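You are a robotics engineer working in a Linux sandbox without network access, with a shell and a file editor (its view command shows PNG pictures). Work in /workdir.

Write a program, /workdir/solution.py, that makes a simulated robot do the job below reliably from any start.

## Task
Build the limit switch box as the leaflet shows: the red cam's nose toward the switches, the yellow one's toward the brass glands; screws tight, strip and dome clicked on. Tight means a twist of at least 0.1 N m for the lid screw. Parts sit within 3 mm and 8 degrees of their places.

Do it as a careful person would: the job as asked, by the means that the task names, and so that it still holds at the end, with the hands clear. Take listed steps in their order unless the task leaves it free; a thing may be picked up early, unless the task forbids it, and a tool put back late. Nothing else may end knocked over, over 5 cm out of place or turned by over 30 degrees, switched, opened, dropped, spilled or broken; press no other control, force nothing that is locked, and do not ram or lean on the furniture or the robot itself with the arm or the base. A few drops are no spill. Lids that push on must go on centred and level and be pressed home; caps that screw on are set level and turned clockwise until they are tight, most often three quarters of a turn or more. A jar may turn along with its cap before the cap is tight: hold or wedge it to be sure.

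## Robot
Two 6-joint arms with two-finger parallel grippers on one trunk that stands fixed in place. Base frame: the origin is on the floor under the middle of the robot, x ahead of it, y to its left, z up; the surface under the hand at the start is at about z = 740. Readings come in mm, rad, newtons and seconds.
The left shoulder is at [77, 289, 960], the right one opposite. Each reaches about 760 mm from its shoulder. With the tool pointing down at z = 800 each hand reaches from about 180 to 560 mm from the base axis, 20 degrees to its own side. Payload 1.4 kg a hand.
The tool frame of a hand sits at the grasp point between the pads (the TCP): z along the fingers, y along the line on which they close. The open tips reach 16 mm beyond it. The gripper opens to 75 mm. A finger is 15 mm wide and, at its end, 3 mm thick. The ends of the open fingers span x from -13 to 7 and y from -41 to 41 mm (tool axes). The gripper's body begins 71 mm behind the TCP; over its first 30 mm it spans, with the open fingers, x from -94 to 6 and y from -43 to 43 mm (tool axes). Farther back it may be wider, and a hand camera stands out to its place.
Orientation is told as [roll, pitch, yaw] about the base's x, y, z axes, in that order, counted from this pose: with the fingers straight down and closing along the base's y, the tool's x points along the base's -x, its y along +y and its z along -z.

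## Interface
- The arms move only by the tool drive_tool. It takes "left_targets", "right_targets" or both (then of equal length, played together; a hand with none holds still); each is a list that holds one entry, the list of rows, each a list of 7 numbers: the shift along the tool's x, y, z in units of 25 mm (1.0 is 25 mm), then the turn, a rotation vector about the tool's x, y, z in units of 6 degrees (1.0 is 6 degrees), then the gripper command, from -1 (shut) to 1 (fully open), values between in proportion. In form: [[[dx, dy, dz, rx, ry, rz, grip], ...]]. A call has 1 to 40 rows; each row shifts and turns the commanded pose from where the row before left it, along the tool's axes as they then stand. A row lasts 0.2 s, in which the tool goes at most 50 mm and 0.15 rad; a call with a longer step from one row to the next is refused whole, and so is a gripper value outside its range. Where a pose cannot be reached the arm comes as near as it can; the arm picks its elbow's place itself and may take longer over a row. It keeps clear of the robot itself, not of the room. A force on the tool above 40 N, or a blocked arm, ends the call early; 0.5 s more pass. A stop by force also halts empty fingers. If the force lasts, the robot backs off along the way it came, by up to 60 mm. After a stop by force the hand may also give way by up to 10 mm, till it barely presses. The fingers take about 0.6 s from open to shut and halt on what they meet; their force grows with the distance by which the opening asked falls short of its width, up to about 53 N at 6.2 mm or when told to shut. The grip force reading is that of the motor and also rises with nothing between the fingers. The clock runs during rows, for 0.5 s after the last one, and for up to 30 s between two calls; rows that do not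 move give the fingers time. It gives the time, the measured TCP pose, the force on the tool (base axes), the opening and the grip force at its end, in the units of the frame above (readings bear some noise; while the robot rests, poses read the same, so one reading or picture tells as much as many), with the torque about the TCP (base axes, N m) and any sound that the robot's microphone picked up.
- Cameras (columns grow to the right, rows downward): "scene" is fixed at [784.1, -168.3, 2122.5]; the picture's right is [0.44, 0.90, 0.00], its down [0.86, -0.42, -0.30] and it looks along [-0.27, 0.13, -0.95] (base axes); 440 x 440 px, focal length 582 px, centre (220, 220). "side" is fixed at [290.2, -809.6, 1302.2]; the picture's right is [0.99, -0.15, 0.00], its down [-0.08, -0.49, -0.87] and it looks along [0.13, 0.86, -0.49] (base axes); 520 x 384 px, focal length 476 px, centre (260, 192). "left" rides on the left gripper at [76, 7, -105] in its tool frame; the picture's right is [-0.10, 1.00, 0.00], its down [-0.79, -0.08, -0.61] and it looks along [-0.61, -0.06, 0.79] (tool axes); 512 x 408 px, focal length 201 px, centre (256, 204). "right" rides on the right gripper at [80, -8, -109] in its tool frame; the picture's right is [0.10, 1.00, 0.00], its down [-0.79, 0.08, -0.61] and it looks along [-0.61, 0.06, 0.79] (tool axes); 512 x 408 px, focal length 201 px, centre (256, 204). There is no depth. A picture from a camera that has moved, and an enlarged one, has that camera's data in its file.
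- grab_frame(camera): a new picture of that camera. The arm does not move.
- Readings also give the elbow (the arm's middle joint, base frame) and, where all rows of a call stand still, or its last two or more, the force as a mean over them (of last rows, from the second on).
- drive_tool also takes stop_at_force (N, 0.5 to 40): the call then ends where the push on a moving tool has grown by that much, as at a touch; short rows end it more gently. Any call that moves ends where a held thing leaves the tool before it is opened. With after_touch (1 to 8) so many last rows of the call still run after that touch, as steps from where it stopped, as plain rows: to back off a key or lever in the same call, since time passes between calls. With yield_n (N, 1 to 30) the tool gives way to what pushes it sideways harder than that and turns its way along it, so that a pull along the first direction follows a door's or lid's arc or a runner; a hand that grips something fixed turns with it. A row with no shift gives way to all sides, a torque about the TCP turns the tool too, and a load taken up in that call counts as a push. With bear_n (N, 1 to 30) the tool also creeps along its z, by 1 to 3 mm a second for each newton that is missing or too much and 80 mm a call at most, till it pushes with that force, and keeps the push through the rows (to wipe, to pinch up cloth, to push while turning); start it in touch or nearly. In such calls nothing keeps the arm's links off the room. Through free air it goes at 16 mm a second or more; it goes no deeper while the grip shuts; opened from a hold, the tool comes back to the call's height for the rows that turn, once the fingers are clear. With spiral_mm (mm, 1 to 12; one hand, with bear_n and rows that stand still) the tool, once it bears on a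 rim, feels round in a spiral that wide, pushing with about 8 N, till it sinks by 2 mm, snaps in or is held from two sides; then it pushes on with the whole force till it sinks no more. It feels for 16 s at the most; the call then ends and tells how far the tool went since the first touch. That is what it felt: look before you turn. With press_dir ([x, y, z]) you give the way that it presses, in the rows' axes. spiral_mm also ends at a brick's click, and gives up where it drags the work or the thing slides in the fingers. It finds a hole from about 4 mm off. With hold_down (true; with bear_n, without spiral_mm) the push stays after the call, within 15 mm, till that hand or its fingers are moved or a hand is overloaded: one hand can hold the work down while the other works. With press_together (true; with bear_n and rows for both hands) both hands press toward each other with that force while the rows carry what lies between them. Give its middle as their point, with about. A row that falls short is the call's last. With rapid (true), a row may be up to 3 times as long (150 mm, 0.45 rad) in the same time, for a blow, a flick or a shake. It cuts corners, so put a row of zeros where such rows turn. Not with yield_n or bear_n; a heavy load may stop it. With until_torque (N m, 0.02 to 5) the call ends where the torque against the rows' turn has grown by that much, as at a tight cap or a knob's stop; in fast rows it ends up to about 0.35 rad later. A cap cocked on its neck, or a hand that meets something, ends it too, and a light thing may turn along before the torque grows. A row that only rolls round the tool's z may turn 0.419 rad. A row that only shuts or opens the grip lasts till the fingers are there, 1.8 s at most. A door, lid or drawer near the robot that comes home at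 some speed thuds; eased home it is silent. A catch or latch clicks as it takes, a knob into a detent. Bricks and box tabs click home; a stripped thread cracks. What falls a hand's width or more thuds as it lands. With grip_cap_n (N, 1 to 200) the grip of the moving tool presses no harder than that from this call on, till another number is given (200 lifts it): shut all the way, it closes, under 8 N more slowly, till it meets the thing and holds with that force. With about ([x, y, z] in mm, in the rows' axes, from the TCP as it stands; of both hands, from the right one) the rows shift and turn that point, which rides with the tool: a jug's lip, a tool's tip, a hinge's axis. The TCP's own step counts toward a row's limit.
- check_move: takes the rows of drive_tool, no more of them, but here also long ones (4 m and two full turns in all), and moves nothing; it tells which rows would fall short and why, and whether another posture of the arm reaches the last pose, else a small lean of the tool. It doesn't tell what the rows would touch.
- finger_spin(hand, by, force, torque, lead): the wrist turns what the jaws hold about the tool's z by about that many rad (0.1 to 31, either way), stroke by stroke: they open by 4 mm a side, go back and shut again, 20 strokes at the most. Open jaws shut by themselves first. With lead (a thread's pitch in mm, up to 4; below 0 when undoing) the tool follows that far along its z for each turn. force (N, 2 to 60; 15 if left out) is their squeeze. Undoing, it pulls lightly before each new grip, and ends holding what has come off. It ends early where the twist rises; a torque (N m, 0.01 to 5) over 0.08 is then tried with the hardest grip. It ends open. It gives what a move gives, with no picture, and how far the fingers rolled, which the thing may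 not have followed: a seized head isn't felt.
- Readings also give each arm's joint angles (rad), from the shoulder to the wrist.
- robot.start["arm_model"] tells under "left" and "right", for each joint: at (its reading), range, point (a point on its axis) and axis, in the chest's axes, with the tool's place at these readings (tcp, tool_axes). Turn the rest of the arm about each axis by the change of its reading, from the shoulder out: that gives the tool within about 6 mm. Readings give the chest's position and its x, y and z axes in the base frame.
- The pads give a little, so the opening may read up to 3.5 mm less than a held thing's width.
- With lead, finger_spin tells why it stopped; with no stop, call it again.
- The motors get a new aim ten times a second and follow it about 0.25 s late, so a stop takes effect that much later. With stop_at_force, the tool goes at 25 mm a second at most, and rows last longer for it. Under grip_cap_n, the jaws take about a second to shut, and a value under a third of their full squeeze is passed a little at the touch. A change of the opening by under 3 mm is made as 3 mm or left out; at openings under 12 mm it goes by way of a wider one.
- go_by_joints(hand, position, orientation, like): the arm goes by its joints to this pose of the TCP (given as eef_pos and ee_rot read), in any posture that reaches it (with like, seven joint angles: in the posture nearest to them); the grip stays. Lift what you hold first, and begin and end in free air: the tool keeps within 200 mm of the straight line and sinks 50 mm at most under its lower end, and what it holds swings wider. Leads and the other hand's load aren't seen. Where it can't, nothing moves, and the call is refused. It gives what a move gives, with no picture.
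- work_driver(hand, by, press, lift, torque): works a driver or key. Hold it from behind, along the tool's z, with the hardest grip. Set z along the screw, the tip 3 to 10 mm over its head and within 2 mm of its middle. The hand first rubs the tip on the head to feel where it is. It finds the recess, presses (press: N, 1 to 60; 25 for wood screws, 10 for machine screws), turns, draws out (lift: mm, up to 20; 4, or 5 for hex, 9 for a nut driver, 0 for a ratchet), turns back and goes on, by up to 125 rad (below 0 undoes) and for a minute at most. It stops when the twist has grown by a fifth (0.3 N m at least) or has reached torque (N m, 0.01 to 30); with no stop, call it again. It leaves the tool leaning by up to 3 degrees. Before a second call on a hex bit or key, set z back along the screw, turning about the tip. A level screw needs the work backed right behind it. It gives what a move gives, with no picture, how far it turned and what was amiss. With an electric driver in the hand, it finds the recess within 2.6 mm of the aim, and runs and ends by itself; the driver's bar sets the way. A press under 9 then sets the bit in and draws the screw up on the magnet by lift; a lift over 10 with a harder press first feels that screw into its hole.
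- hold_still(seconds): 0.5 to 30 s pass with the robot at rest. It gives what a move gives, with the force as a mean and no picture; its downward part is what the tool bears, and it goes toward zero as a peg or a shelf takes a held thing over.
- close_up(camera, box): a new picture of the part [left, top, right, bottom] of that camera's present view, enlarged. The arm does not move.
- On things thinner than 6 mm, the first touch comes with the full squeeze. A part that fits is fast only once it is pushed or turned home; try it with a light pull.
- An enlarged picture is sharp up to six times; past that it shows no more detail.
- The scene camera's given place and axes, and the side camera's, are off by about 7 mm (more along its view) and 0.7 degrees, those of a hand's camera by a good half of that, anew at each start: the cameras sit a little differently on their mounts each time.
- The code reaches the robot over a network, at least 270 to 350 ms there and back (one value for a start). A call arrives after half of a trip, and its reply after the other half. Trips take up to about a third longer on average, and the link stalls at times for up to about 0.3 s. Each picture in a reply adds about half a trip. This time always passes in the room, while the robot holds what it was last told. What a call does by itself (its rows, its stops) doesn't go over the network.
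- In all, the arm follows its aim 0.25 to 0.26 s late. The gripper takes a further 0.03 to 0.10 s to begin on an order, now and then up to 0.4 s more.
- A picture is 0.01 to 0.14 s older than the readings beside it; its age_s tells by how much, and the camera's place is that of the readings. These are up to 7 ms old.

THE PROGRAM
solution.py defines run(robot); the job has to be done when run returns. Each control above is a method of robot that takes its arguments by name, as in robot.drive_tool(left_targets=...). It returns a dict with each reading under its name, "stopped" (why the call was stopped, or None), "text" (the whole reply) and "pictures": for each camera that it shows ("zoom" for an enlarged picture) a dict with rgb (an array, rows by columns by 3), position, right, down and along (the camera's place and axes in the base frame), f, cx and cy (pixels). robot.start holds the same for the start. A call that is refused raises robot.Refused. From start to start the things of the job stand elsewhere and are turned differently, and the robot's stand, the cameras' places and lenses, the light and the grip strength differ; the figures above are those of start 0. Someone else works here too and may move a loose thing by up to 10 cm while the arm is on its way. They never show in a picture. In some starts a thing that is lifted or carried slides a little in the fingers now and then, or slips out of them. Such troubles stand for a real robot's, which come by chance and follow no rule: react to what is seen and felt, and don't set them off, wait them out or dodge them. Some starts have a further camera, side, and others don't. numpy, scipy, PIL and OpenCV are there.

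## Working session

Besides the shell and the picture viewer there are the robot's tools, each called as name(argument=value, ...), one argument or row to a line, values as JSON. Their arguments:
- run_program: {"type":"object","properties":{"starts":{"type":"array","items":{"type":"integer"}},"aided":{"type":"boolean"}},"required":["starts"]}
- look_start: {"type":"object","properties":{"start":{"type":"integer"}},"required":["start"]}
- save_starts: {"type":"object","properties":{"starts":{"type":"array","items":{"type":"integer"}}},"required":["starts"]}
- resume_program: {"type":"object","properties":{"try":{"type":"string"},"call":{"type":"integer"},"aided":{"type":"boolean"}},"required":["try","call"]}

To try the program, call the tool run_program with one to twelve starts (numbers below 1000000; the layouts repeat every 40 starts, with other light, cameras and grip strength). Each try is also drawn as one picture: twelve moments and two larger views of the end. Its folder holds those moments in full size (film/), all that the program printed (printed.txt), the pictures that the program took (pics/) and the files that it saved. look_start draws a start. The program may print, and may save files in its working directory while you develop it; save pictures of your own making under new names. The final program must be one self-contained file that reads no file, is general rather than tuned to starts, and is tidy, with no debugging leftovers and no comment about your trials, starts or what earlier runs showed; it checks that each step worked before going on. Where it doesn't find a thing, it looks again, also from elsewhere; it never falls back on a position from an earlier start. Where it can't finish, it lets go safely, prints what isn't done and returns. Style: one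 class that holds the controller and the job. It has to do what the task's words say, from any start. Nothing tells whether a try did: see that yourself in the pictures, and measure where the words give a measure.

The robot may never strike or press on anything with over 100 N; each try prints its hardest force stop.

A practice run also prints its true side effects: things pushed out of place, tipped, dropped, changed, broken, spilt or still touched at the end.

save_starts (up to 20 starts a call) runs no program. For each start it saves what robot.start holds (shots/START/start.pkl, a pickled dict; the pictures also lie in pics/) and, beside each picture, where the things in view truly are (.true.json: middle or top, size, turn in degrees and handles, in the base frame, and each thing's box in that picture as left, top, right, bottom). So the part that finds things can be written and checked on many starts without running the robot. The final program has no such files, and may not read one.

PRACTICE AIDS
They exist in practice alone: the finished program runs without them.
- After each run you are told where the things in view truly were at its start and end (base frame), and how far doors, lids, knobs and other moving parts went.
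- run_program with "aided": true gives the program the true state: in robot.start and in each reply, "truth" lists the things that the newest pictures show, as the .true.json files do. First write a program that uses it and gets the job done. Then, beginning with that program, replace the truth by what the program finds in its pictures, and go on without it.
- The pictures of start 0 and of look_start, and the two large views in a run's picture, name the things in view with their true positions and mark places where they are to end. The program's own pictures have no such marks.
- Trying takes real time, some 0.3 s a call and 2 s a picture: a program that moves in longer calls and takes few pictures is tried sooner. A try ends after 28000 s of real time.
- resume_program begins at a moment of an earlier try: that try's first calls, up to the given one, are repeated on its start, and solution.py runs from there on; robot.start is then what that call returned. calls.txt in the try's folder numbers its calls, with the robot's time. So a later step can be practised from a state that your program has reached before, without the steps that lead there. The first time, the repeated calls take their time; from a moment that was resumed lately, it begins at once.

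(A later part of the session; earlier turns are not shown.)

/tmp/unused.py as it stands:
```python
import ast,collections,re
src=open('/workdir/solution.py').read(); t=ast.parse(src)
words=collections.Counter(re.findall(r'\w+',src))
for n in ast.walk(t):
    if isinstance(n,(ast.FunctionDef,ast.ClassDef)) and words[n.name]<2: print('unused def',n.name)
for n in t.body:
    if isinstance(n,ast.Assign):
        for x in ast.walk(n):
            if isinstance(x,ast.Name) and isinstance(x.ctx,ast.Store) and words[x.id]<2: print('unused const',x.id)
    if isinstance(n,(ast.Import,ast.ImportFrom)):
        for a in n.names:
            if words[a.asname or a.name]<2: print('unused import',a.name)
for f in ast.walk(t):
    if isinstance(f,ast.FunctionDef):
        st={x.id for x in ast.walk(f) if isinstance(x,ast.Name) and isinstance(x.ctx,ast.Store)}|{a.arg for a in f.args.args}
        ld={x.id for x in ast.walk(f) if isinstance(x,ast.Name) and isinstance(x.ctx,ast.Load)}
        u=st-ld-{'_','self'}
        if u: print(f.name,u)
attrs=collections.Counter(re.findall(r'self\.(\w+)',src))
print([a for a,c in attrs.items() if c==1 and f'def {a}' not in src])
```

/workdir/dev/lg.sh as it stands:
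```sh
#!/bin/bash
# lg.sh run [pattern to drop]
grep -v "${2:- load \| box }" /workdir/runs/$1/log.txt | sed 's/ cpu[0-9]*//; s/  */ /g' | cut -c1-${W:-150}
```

```bash
cd /workdir/dev; for k in 9 49 89 129; do echo == $k; ./lg.sh 048_start$k NOTHING | sed -n '/STATE found/,$p' | grep -v lower | head -48; done
```

```text
== 9
[115 259s] STATE found
[115 259s] RAKE 36 4.26 14 54 -90
[118 266s] watch second screw 0.9 2.13 [ 1.95 0.74 -0.49]
[120 270s] watch second screw 0.97 0.35 [0.72 0.83 1.08]
[122 279s] raked [3.9 1.69 5.93] [1.9, 0.6, 0.1]
[127 291s] inspect second screw 0.82 [ 710.1 -125.93 740.68] -10.77 78.53
[127 291s] RAKE 10 2.74 14 46 -90
[130 300s] watch second screw 0.9 0.09 [3.25 0.86 1.56]
[132 304s] watch second screw 0.96 1.01 [ 0.43 -0.33 1.07]
[134 311s] raked [2.72 0.66 2.19] [1.9, 1.0, 0.5]
[139 325s] inspect second screw 0.75 [ 704.14 -128.91 741.62] -8.59 78.48
[139 325s] PLAN second screw right 20.09 True 11.0 42.6
 [141] drive_tool {'grip_cap_n': 200} None 
[142 335s] watch second screw 0.98 0.91 [6.62 1.07 2.61]
[144 340s] watch second screw 1.03 2.16 [ 2.71 -0.72 1.93]
[146 344s] watch second screw 0.93 0.97 [2.4 0.46 0.96]
[148 349s] grip second screw 0.0 11.0 40.0 [-0.11 -1.18 -4.65]
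[148 349s] MISHAP the fingers missed the second screw
[154 366s] box 0.73 [-0.32 0.93 0.32 -0. 0.06 0.07] -0.29 0.02
[160 392s] inspect second screw 0.42 [ 699.13 -145.92 735.71] -171.03 61.93
[162 395s] candidates screw [(0.86, array([ 689., -144.])), (0.38, array([669., -59.])), (0.24, array([834., -70.])), (0.22, array([812., -62.])), (0.
[167 409s] inspect second screw 0.78 [ 689.7 -143.65 740.16] -48.12 78.72
[167 409s] RAKE 0 2.5 14 38 90
[167 409s] MISHAP no grip reaches the second screw
[172 417s] box 0.65 [ 0.16 -0.1 0.31 -0.14 -0.34 0.04] -0.66 0.2
[176 429s] inspect second screw 0.77 [ 693.03 -144.95 742.45] -47.99 78.67
[176 429s] PLAN second screw right 19.65 True 11.0 42.98
 [178] drive_tool {'grip_cap_n': 200} None 
[179 440s] watch second screw 0.74 1.64 [-2.42 1.61 -0.77]
[181 444s] watch second screw 0.68 0.08 [-0.18 -0.18 0.56]
[183 448s] watch second screw 0.63 0.38 [0.53 0.2 0.45]
[185 454s] grip second screw 8.9 11.0 52.2 [-3.74 -0.42 -5.19]
[187 458s] sag [-1.93 -1.54 -7.9 -0.03 0.56 -0.2 ] [2.7, 1.0, -0.8]
[188 458s] load second screw 0.68 0.69 [-2.49 -1.04 3.99 1.13 -9.08 -1.5 ]
[188 458s] MISHAP the right arm found no way
[194 472s] box 0.72 [-0.26 0.15 0.63 0.14 0.19 0.01] -0.5 0.18
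[197 483s] load second screw 0.66 0.74 [-1.58 -1.29 2.29 0.92 -5.96 -1.51]
[197 483s] SLID [ 2.29 -1.03 3.36 1.12 -1.65 -2.13]
[213 513s] inspect second screw 0.78 [ 378.24 -184.29 742.88] 76.89 79.24
[213 513s] PLAN second screw right 17.84 True 11.0 12.0
 [215] drive_tool {'grip_cap_n': 200} None 
[216 521s] watch second screw 0.77 2.0 [-0.1 0.17 0.2 ]
[219 528s] watch second screw 0.83 0.47 [ 0.02 0.4 -0.18]
[221 532s] watch second screw 0.87 0.69 [-0.23 0.42 0.19]
[223 537s] grip second screw 9.2 11.0 51.9 [ 0.31 0.18 -0.09]
[225 541s] sag [-0.41 -0.62 -3.61 -0.14 0.38 -0.05] [-0.2, 0.6, 0.0]
[226 541s] load second screw 1.05 1.05 [-0.23 0.07 0.06 -0. 0.04 0.25]
[228 544s] load second screw 1.07 1.07 [-0.23 0.07 0.04 -0.01 -0.02 0.26]
== 49
[107 228s] STATE found
[107 228s] RAKE 36 4.43 14 56 90
[111 247s] watch second screw 0.81 4.81 [-1.67 2.2 -0.18]
[113 252s] watch second screw 0.82 2.87 [0.32 0.45 0.15]
[115 261s] raked [5.8 0.98 6.52] [2.7, 0.0, -0.8]
[120 275s] inspect second screw 0.83 [ 710.03 -129.45 742.35] -11.19 78.61
[120 275s] PLAN second screw right 22.45 True 11.0 43.85
 [122] drive_tool {'grip_cap_n': 200} None 
[123 283s] watch second screw 1.0 0.87 [ 3.64 -2.66 1.92]
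[125 287s] watch second screw 1.05 0.94 [-0.33 2.67 -0.03]
[127 292s] watch second screw 0.95 0.31 [1. 0.12 0.29]
[129 297s] grip second screw 9.5 11.0 52.4 [-0.89 -0.33 -1.44]
[131 301s] sag [-0.65 -0.66 -2.65 0.09 0.11 -0.04] [-6.3, -0.9, 0.4]
[132 301s] load second screw 1.13 1.13 [ 1.33 -0.33 0.5 0.42 0.11 0.29]
[134 307s] load second screw 1.05 1.05 [ 1.43 -0.36 0.31 0.39 0.06 0.27]
[137 319s] miss [ 0.58 -1.27 -2.14 0. 0.08 -0.29] [0.9 0.98 1.34 0.21 0.58 0.81] [-0. 0. 0.01 -0.01 -0. -0. ] [-1.9, -2.3, 0.9]
[151 348s] inspect second screw 0.78 [368.04 170.52 742.88] 96.18 78.78
== 89
[107 243s] STATE found
[107 243s] RAKE 34 4.26 14 54 90
[111 259s] watch second screw 0.8 4.99 [ 2.66 -1.56 1.26]
[113 264s] watch second screw 0.78 0.36 [0.78 0.21 0.43]
[115 272s] raked [5.63 1.56 5.47] [2.6, 1.7, 0.3]
[120 286s] inspect second screw 0.85 [ 714.92 -129.38 742.15] -11.62 78.46
[120 286s] PLAN second screw right 22.78 True 11.0 49.61
 [122] drive_tool {'grip_cap_n': 200} None 
[123 294s] watch second screw 0.95 1.29 [-0.42 -1.87 -0.08]
[125 299s] watch second screw 1.0 0.93 [0.46 2.32 0.95]
[128 306s] watch second screw 0.99 1.93 [ 1.05 -0.09 0.72]
[130 312s] grip second screw 9.4 11.0 51.8 [-1.55 0.68 -2.65]
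[132 316s] sag [-0.47 -0.1 -4.59 -0.23 0.65 -0. ] [5.9, 1.4, -1.7]
[133 316s] load second screw 0.73 1.15 [-0.44 -0.54 -0.3 0.2 -0.47 -0.08]
[133 316s] SLID [ 2.98 -0.56 2. -1.4 -3.72 -1.66]
[135 321s] load second screw 1.0 1.0 [ 0.01 0.02 0.11 0.01 -0.17 0.05]
[148 350s] inspect second screw 0.79 [365.96 -10.38 745.1 ] 29.89 79.51
== 129
[107 244s] STATE found
[107 244s] RAKE 34 4.15 14 54 -90
[110 251s] watch first screw 0.9 0.56 [2.92 1.57 1.59]
[112 255s] watch first screw 0.95 1.49 [0.91 0.01 1.28]
[114 264s] raked [4.42 1.7 4.86] [1.7, 1.1, 1.0]
[119 272s] inspect first screw 0.93 [ 712.99 -125.85 741.93] -10.58 78.35
[119 272s] PLAN first screw right 16.37 True 11.0 49.61
 [121] drive_tool {'grip_cap_n': 200} None 
[122 283s] watch first screw 0.98 1.01 [ 1.71 -1.51 0.82]
[124 287s] watch first screw 1.02 0.23 [0.43 1.98 0.93]
[126 291s] watch first screw 0.97 0.22 [1.39 0.51 0.52]
[128 296s] grip first screw 9.6 11.0 52.2 [-1.58 -0.17 -1.98]
[130 300s] sag [-0.87 -0.75 -6.05 0.09 0.35 -0.14] [-0.1, -0.5, -0.8]
[131 300s] load first screw 0.81 1.14 [ 0.87 -0.84 -0.58 -0.81 1.25 -1.6 ]
[131 300s] SLID [ 0.97 -0.92 -1.47 -2.62 8.78 -2.77]
[133 307s] load first screw 1.03 1.04 [-0.13 -0. 0.11 0.15 0.07 0.06]
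[149 343s] inspect first screw 0.83 [366.96 172.94 743.52] 95.06 78.79
```

```bash
cd /workdir; cat build.sh; ls; ls src dev bak; wc -l src/*.py
```

```text
#!/bin/bash
# build.sh [experiment]: dev build, or the final file with no argument
cd /workdir
if [ -z "$1" ]; then cat src/[a-y]_*.py | grep -v 'self\.note(' > solution.py; else cat src/[a-y]_*.py dev/tail.py dev/$1.py > solution.py; fi
python3 -c "import ast;ast.parse(open('/workdir/solution.py').read())"
bak
build.sh
dev
mont.py
pics
runs
shots
solution.py
src
start0
bak:
038
043
045
046
pre_tidy

dev:
P_beacon drum.pkl
P_cam.pkl
P_clear dome.pkl
P_lid screw.pkl
P_micro switch.pkl
P_switch box lid.pkl
P_switch spacer.pkl
P_terminal strip.pkl
X_beacon drum.pkl
X_cam.pkl
X_clear dome.pkl
X_lid screw.pkl
X_micro switch.pkl
X_switch box lid.pkl
X_switch spacer.pkl
X_terminal strip.pkl
__pycache__
base_P.pkl
base_P2.pkl
base_P3.pkl
base_P4.pkl
cal.py
cams.pkl
e_tmp.py
ed.py
exp1.py
exp2.py
exp3.py
exp4.py
exp5.py
exp6.py
exp7.py
exp8.py
fake.py
finger_P.pkl
fit_base.py
fit_base2.py
fit_big.py
fit_cam.py
fit_cam2.py
fit_dome.py
fit_driver.py
fit_finger.py
fit_parts.py
fit_screw.py
fit_sp.py
fit_strip.py
fit_tip.py
full.py
kin.pkl
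kin1.py
kin2.py
kin3.py
kin4.py
kin5.pkl
kin5.py
lg.sh
lib.py
lib2.py
mh.sh
pm.py
pm0.py
rake.py
res.py
resume.txt
t_a.py
t_cal.py
t_cam.py
t_chk.py
t_dbg.py
t_drv.py
t_dry.py
t_find.py
t_fr.py
t_fr2.py
t_fr3.py
t_guard.py
t_lay.py
t_leaf.py
t_mem.py
t_none.py
t_plan.py
t_reach.py
t_reach2.py
t_reach3.py
t_screw.py
t_screw2.py
t_screw3.py
t_seat.py
t_site.py
t_sp.py
t_turn.py
t_up.py
t_v.py
tail.py
viz.py

src:
a_geometry.py
b_arm.py
c_search.py
d_models.py
d_steps.py
e_space.py
e_tfind.py
f_robot.py
g_sight.py
h_survey.py
i_plan.py
j_handle.py
k_screw.py
m_job.py
   391 src/a_geometry.py
   143 src/b_arm.py
   127 src/c_search.py
   216 src/d_models.py
    35 src/d_steps.py
   203 src/e_space.py
   187 src/e_tfind.py
   245 src/f_robot.py
   113 src/g_sight.py
   140 src/h_survey.py
   257 src/i_plan.py
   350 src/j_handle.py
   133 src/k_screw.py
   164 src/m_job.py
  2704 total
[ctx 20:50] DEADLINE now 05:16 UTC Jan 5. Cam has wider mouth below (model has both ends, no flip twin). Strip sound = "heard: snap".
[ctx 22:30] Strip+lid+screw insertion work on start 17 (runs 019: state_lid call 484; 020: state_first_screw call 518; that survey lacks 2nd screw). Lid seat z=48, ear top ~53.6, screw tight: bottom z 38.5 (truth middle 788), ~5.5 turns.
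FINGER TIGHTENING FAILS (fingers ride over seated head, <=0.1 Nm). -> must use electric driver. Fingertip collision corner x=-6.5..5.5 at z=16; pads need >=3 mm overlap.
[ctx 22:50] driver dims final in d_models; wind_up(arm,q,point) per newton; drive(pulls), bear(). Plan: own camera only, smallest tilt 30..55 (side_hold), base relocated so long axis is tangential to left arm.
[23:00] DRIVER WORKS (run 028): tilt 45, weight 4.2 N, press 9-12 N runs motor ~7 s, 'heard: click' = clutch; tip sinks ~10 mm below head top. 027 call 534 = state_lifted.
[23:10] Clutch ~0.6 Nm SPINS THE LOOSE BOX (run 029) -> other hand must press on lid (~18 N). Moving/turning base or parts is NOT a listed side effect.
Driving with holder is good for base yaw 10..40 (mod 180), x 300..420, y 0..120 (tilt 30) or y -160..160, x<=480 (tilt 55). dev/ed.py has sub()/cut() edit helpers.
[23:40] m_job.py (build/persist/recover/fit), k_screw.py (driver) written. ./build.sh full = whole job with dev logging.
[01:55 Jan4] Screw upending: light grip by position (cap is quantised +25 N) + stroke on lid boss works. Sim is the bottleneck (1-2 s real per sim s): always run 12 starts.
[03:15 Jan4] applying fixes A-M after run 035 (nominal self-collision, taboo, line of sight, confirm from vantages, press ramp).
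[04:00 Jan4] askew holds, site_trouble, dev/t_lay.py = offline plan test on all layouts. dev/full.py continues after failed steps (cap 2500 s).
[05:30 Jan4] 037 regression = mid-upper-arm ball vs guard (fixed). dev/t_dry.py K.. = whole job offline without perception (50 s each): RUN BEFORE EACH SIM RUN.
[Jan4] RUN 038: 9 of 12 built (69-79,86); failed 72 (driver), 73 (driver/leaflet not found), 86 (second screw, stow). src saved in bak/038
[07:45 Jan4] edits: sound tracking, pinch, play, trim limit, screw plan; next runs: 80-85,87-92 / 93-104 / 105-116
[09:45 Jan4] RUN 042: 8 of 9. edits after it dry-run OK; next: 93-104
[Jan4] RUN 043 (93-104): 11 of 12; 103: yellow cam never picked but claimed
[11:45 Jan4] fixes after 043 (lean stopovers, shut-finger check, run_driver abort, lead tracking). next: 105-116
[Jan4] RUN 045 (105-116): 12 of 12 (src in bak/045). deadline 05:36
[Jan4 13:30] tidied; FINAL build run 046 = 117-128
[Jan4] 046: only 3 ran (3/3). 047 (157,159,160,162-167,129-131): 10/12; 165 cut off in survey; 129 screw at (741,-111) unreachable
[Jan4 16:50] added rake for far parts (layout 9), smaller camera ball, memory cut; dev/rake.py = experiment. solution.py must be rebuilt (./build.sh) after
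```

```bash
cd /workdir; ./build.sh; mkdir -p bak/049; cp -r src solution.py bak/049/; cat src/m_job.py; grep -n "def rake" -A32 src/j_handle.py; grep -n "def plan_rake" -A32 src/i_plan.py; cat dev/t_dry.py
```

```text
    # ------------------------------------------------------------ the job

    def back_off(self, hand):
        """Draws a hand straight up till it is clear of things. A load comes along, unless it sits fast."""
        self.press(hand, 0)
        if not self.held(hand) and self.opening[hand] < 10:
            self.set_grip(hand, self.width(hand) + 8)
        for pace in (4, 8, 8, 10, 10, 10):
            goal = shifted(self.tool(hand), 20 * UP)
            q, slack = motor_joints(self.arms[hand], goal)
            if self.room(hand, self.joints(hand)[None])[0] > MARGIN or slack < 0 or self.arms_apart(hand, q[None])[0] < 3:
                break
            self.glide(hand, goal, pace, 1)
            if self.held(hand) and goal[2, 3] - self.tool(hand)[2, 3] > 16:
                self.press(hand, 0)
                self.let_go(20)
        self.aim[hand] = self.joints(hand)

    def recover(self, look=True):
        """After a mishap: draws the hands clear, sees where the box is, and lays a part that is still held aside."""
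        hands = sorted(set(HANDS) - self.parked, key=lambda hand: (not self.held(hand), hand))
        for hand in hands:
            self.back_off(hand)
        if len(hands) > 1:
            self.park(hands[1])
            self.back_off(hands[0])
        if self.load and self.load['name'] == 'base':
            self.put_down(self.load['home'])
        if look and 'driver' in self.things:
            self.find_box()
        if self.load and self.load['name'] in STEPS:
            self.put_down(self.plan_aside())

    def persist(self, action, *arguments):
        """Tries an action till it works, each time in a somewhat different way."""
        self.mishaps = []
        for attempt in range(TRIES):
            try:
                if attempt:
                    self.recover()
                return action(*arguments)
            except (RuntimeError, ValueError, cv2.error, self.robot.Refused) as mishap:
                self.note('MISHAP', mishap)
                print(f'Mishap: {mishap}')
                self.mishaps += [(hand, self.tool(hand)) for hand in HANDS if hand not in self.parked]
        raise RuntimeError(f'it went wrong {TRIES} times')

    def refind(self, name):
        """Looks for a part anew, if a hand has been at it."""
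        if name not in self.things:
            self.seek(name)
        elif name in self.tried:
            near = apply(self.things[name]['X'], model_of(STEPS[name]['kind'])['middle'])
            if not self.inspect(name):
                self.seek(name, near)

    def take(self, name, site=None):
        """Picks a part up, after drawing it nearer if it lies too far out. Returns the plan for it."""
        self.refind(name)
        self.tried.add(name)
        for _ in range(4):
            stroke = self.plan_rake(name)
            if not stroke:
                break
            self.rake(name, *stroke)
            self.refind(name)
        plan = self.plan(name, site)
        self.note('PLAN', name, plan['hand'], plan['cost'], 'put' in plan, plan['width'], angle((plan.get('seat', plan.get('put')) @ plan['tool'])[:3, 2], -UP))
        self.pick(name, plan)
        return plan

    def site_base(self):
        """Sets the base where both arms can work on it, after moving the parts that lie there."""
        for _ in range(6):
            plan = self.plan_site()
            if not plan:
                return
            for name in plan['in_way']:
                self.put_down(self.take(name, plan['put'])['put'])
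            if not plan['in_way']:
                self.things['base']['firm'] = firmness(2, 1)
                self.pick('base', plan)
                self.put_down(plan['put'])
                if not self.watch_box(plan['hand'], 8):
                    raise RuntimeError('the base does not stand where it was put')

    def fit(self, name):
        """Takes a part to its seat, by way of the table where it has to be gripped anew."""
        step = STEPS[name]

        def is_home(hand, seat):
            return (self.sound == 'snap' or not step['click']) and self.confirm(hand, name, seat)

        if name in self.things and self.on_box(name) and is_home(self.find_box(), step['seat']):
            return
        for _ in range(5):
            self.sound = None
            plan = self.take(name)
            if 'seat' in plan:
                if name in SCREWS:
                    plan['seat'] = self.point_down(name)
                self.insert(plan['seat'], step)
                self.let_go(step['clear'] + 30)
                if not is_home(plan['hand'], plan['seat']):
                    raise RuntimeError(f'the {name} is not seen in its seat')
                return
            self.put_down(plan['put'])
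        raise RuntimeError(f'no grip takes the {name} to its seat')

    def point_down(self, name):
        """Swings the held screw till it points along the fingers, and grips it hard. Returns the seat that suits the hold."""
        hand = self.load['hand']
        cost, lean = self.plan_lean(hand, name, self.load['G'])
        springs = dict.fromkeys(BOTH, 7.0)      # by how many degrees it falls short on either side
        for stroke in range(6):
            side = 1 if lean > leaning(self.load['G']) else -1
            costs, seats = self.seat_costs(hand, name, inverse(self.load['G'])[None], np.array([self.load['width']]))
            swung = cost + 0.3 * self.plan_swing(hand, self.load['G'], side)[0]
            if costs[0] < swung + 0.3 + 0.6 * stroke:
                self.set_grip(hand, 0)
                self.note('firm', self.width(hand), self.now[f'{hand}_grip_force'], cost, costs[0])
                return seats[0]
            if np.isinf(swung):
                break
            self.swing_screw(lean + side * springs[side])
            springs[side] = np.clip(springs[side] + side * (lean - leaning(self.load['G'])), 0, 20)
        raise RuntimeError(f'the {name} sits badly in the fingers')

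    def leave(self):
        """Puts away what is still held, and takes the hands clear."""
        if self.load:
            self.recover(look=False)
        if self.load and self.load['name'] == 'driver':
            self.stow_driver()
        for hand in sorted(set(HANDS) - self.parked):
            self.back_off(hand)
            self.park(hand)

    def build(self):
        def fitting(*names):
            return [(f'fit the {name}', self.fit, name) for name in names]

        todo = [('find the base', self.locate_base), ('find the driver', self.locate_tall_things),
                ('find the parts', self.locate_parts), ('set the base within reach', self.site_base), *fitting(*INSIDE),
                ('set the base within reach of the driver', self.site_base), *fitting('lid', *SCREWS),
                *[(f'tighten the {name}', self.tighten, name) for name in SCREWS],
                ('put the driver back', self.stow_driver), *fitting('drum', 'dome')]
        try:
            while todo:
                self.persist(*todo[0][1:])
                self.note('DONE', todo[0][0])
                del todo[0]
            print('The box is built.')
        except (RuntimeError, LookupError) as failure:
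            print(f'Stopped, as {failure}. Not done:', '; '.join(words for words, *_ in todo))
        try:
            self.persist(self.leave)
        except (RuntimeError, LookupError) as failure:
            print(f'The hands could not be cleared, as {failure}.')


def run(robot):
    Assembler(robot).build()
18:    def rake(self, name, hand, tool, stroke):
19-        """Draws a part nearer with the back of the shut fingers, from this pose of the tool beyond it."""
20-        thing, middle = self.things[name], model_of(STEPS[name]['kind'])['middle']
21-        planned = apply(self.settled(name), middle)
22-
23-        def beyond(rise):
24-            return shifted(tool, apply(thing['X'], middle) - planned + rise * UP)
25-
26-        self.go_to(hand, beyond(HOVER))
27-        self.set_grip(hand, 0)
28-        self.watch(hand, name, 12)
29-        self.reach(hand, beyond(20), 3)
30-        self.watch(hand, name, 4)
31-        self.glide(hand, beyond(0), 3, calm=5)
32-        self.glide(hand, shifted(beyond(0), stroke), 2)
33-        self.note('raked', gap(shifted(beyond(0), stroke), self.tool(hand))[:3], self.now[f'{hand}_ft_force'])
34-        self.glide(hand, shifted(beyond(HOVER), stroke), 5)
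35-        thing['X'] = shifted(thing['X'], 0.7 * stroke)
36-
37-    def pinch(self, hand, width):
38-        """Takes a thing of this width so lightly that it can still be swung in the fingers."""
39-        for attempt in range(3):
40-            self.set_grip(hand, width - PINCH)
41-            if self.now[f'{hand}_grip_force'] < 20 or attempt == 2:
42-                break
43-            self.set_grip(hand, width + 7)
44-
45-    def draw_out(self, rise):
46-        """Lifts a load off its place in short stages, and works it loose where it binds."""
47-        hand = self.load['hand']
48-        start, height, jams = self.tool(hand), 0, 0
49-        while height < rise:
50-            height = min(height + 24, rise)
181:    def plan_rake(self, name):
182-        """For a part too far out for a fair grip: a hand, its pose on the table beyond the part, and a stroke; else None."""
183-        X, model = self.settled(name), model_of(STEPS[name]['kind'])
184-        points = apply(X, model['point'])
185-        foot = np.r_[apply(X, model['middle'])[:2], points[:, 2].min()]
186-        hand = min(HANDS, key=lambda hand: np.linalg.norm(foot - self.arms[hand]['root']))
187-        out = unit((foot - self.arms[hand]['root']) * [1, 1, 0])
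188-        if (foot - self.arms[hand]['root']) @ out < ARM_OUT or any(
189-                self.pick_costs(hand, name, X, slice(None), askew)[0].min() < 8 for askew in (False, True)):
190-            return None
191-        run = 2 * np.cumprod(~self.taken(foot + 4 * UP - np.outer(range(2, 61, 2), out), model['radius'] + 4, [name])).sum()
192-        overs, tilts, turns = np.array(list(itertools.product((14, 9, 4), range(30, 66, 2), (-90, 90)))).T
193-        R = swing([1, 0, 0], out) @ axis_turns(1, -np.radians(tilts)) @ axis_turns(2, np.radians(turns)) @ DOWN
194-        tools = pose(R, foot + np.outer(((points - foot) @ out).max() + overs, out)) @ pose(at=-16 * UP)
195-        costs = np.max([self.trouble(hand, shifted(tools, by), 8, [0], [name])
196-                        for by in (9 * UP, 9 * UP - run * out, HOVER * UP)], 0) + 0.12 * tilts - 0.3 * overs
197-        self.note('RAKE', run, costs.min(), overs[costs.argmin()], tilts[costs.argmin()], turns[costs.argmin()])
198-        return (hand, tools[costs.argmin()], -run * out) if run > 6 and np.isfinite(costs.min()) else None
199-
200-    def plan_aside(self):
201-        """Where the load can be let go as it is held, if need be from a little above the table."""
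202-        hand, name = self.load['hand'], self.load['name']
203-        spots = [*self.stopovers(name), (self.load['home'], None, 1)]
204-        puts, costs = zip(*[(shifted(put, drop * UP) @ twin, cost + drop) for put, _, cost in spots
205-                            for twin in KINDS[self.load['kind']]['twins'] for drop in (0, 5, 12)])
206-        tools = np.array(puts) @ inverse(self.load['G'])
207-        costs = costs + self.trouble(hand, tools, self.load['width'] + 9, (0, HOVER), [name])
208-        if np.isinf(costs.min()):
209-            raise RuntimeError(f'there is no spot to put the {name} down')
210-        return puts[costs.argmin()]
211-
212-    def site_trouble(self, site, cleared):
213-        """How much harder than usual the near parts are to take, and the screws to put in, with the box standing there."""
# whole job offline, perception stubbed: tests planning, routes, vantages
from t_lay import *
A=Assembler
import os
def drive_tool(s,_d=Fake.drive_tool,**k):
    r=_d(s,**k); a=s.a; r.update(text='heard: click' if a.load and a.load['name']=='driver' else 'heard: snap',stopped=None)
    r['left_grip_force']=r['right_grip_force']=5
    if a.load: r[a.load['hand']+'_grip_width']=a.load['width']
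    elif getattr(a,'want',None): h,w=a.want; r[h+'_grip_width']=max(r[h+'_grip_width'],w)
    return r
Fake.drive_tool=drive_tool
_pick=A.pick
def pick(s,name,plan):
    s.want=plan['hand'],plan['width']
    try: _pick(s,name,plan)
    finally: s.want=None
A.pick=pick
A.watch=lambda s,*a:None
def watch_load(s): s.load['seen']=True; return []
A.watch_load=watch_load
A.watch_box=lambda s,*a:True
A.press=lambda s,h,f:s.stand_still(h,3)
_wu,_drive=fake.wind_up,A.drive
def drive(s,*a,**k):
    fake.wind_up=lambda arm,q:0*q
    try: return _drive(s,*a,**k)
    finally: fake.wind_up=_wu
A.drive=drive
_put=A.put_down
def put_down(s,put):
    n=s.load['name']; _put(s,put); K=KINDS[s.things[n]['kind']]
    if n=='base': s.move_box(put); return
    R=min((swing(put[:3,:3]@tw[:3,:3]@r[2],UP) for r in K['rests'] for tw in K['twins']),key=lambda R:np.linalg.norm(rotvec(R)))
    s.things[n]['X']=pose(R@put[:3,:3],put[:3,3])
A.put_down=put_down
def engage(s,seat,entry): s.line_up(seat,entry+4); s.glide(s.load['hand'],s.over(seat,entry-2)); return entry-2
A.engage=engage
_swing=A.swing_screw
def swing_screw(s,lean):
    l0=leaning(s.load['G']); _swing(s,lean); s.load['G']=leant(s.load['G'],lean-7*np.sign(lean-l0))
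A.swing_screw=swing_screw
def look(s,hand,point,radius): return dict(camera=s.tool(hand)@s.mount[hand])
A.look=look; A.facing=lambda s,v,but=():v
fake.identify=lambda k,X,v:(2,X,firmness(1,1))
def confirm(s,hand,name,seat): s.things[name].update(X=s.things['base']['X']@seat,seat=seat); return True
A.confirm=confirm
def find_box(s):
    for attempt in range(6):
        wanted=unit([*s.dice.normal(0,0.4,2),-1])
        h=s.vantage(HANDS,apply(s.things['base']['X'],50*UP),300+15*attempt,lambda along,q:-3*along@wanted,list(s.things))
        if h: return h
    raise LookupError('box')
A.find_box=find_box
_v=A.vantage
def vantage(s,*a,**k):
    h=_v(s,*a,**k); s.nv[h is None]+=1; return h
A.vantage=vantage
def sight_base(s,hand,span):
    def wish(along, q):
        novelty = np.min([np.linalg.norm((q - earlier) * [2, 2, 2, 1, 1, 0.6], axis=1) for earlier in s.stations[hand]], 0)
        return 4 * np.maximum(along[:, 2] + 0.7, 0) - np.minimum(novelty, 2)
    ok=s.vantage([hand],apply(s.things['base']['X'],50*UP),span,wish,['base'])
    if ok: s.stations[hand].append(s.joints(hand))
    return bool(ok)
A.sight_base=sight_base
def locate_base(s):
    s.unseen=ANYTHING
    for h in HANDS: s.park(h)
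    s.learn_arms(380,4)
def locate_tall(s): s.scan([(660, y, 860) for y in (330, 80, -200)], 430, 300, -0.6); s.unseen=LOW_THINGS; s.learn_arms(260,3)
def locate_parts(s):
    c=s.scan_table(); s.out.append(f'cells{len(c)}')
    for n in STEPS:
        if not s.inspect(n): s.out.append('NOINSPECT '+n)
A.locate_base,A.locate_tall_things,A.locate_parts=locate_base,locate_tall,locate_parts
def note(s,*a):
    if a[0]=='MISHAP': s.out.append(f'!{a[1]}@{s.last}')
    if a[0]=='SITE' and np.isfinite(a[2]): s.out.append(f"[{a[1]:.1f}>{a[2]:.1f} {a[5][0]:.0f},{a[5][1]:.0f} {','.join(a[7])}]")
    if os.environ.get('V'): print(*a)
    if a[0]=='DONE': s.last=a[1][-10:]
A.note=note
fake.print=lambda *a:None if a[0].startswith('Mishap') else cur.out.append(' '.join(a)[:70])
if __name__=='__main__':
  for k in map(int,sys.argv[1:]):
    t0=time.time(); cur=a=layout(k%40,k//40); a.robot.a=a; a.out=[]; a.nv=[0,0]; a.last=''
    if 'driver' not in a.things: print(k,'no driver in view'); continue
    a.build()
    print(k,*a.out,'vant',a.nv,'calls',a.robot.calls,f'{a.robot.rows*0.2+a.robot.calls*0.9:.0f}s cpu {time.time()-t0:.0f}s',flush=True)
```

```bash
cd /workdir; awk 'length>126 {print FILENAME": "FNR": "length}' src/*.py; ls /tmp/unused.py && python3 /tmp/unused.py; python3 -m pyflakes solution.py 2>/dev/null | head
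```

```text
src/f_robot.py: 116: 159
src/h_survey.py: 56: 130
src/i_plan.py: 256: 149
src/j_handle.py: 83: 135
src/j_handle.py: 92: 128
src/j_handle.py: 324: 168
src/k_screw.py: 92: 183
src/m_job.py: 69: 160
/tmp/unused.py
unused def __init__
wish {'q'}
[]
```

```bash
cd /workdir; awk 'length>126 {print FNR": "length}' solution.py; export OMP_NUM_THREADS=1 OPENBLAS_NUM_THREADS=1; cd dev; (python3 t_dry.py 0 8 31 9 12 > /tmp/d1.txt 2>&1 &) ; python3 t_dry.py 13 14 15 16 5 > /tmp/d2.txt 2>&1; sleep 20; cat /tmp/d1.txt /tmp/d2.txt
```

```text
0 cells21 [29.7>0.6 420,50 ] The box is built. vant [62, 0] calls 384 1065s cpu 38s
8 cells21 [16.4>0.9 370,-50 ] The box is built. vant [64, 0] calls 410 1127s cpu 42s
31 cells21 [42.0>3.3 370,120 second screw] [42.0>0.8 370,120 ] The box is built. vant [66, 0] calls 431 1196s cpu 44s
9 cells21 [34.6>4.4 420,140 drum] [34.6>0.7 390,150 ] The box is built. vant [68, 0] calls 455 1259s cpu 46s
12 cells21 [27.8>6.6 390,-10 red cam,strip] [27.8>0.9 410,30 ] The box is built. vant [68, 0] calls 454 1245s cpu 117s
13 cells21 [26.2>0.9 370,-50 ] The box is built. vant [62, 0] calls 386 1054s cpu 48s
14 cells21 [20.0>0.2 390,90 ] The box is built. vant [60, 0] calls 364 1033s cpu 34s
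15 cells21 [16.2>2.0 320,180 ] The box is built. vant [74, 0] calls 522 1400s cpu 67s
16 cells21 [17.2>0.8 380,80 ] The box is built. vant [68, 0] calls 458 1276s cpu 59s
5 cells21 [31.8>3.7 360,-50 drum] [31.8>0.8 370,-40 ] The box is built. vant [64, 0] calls 409 1143s cpu 64s
```

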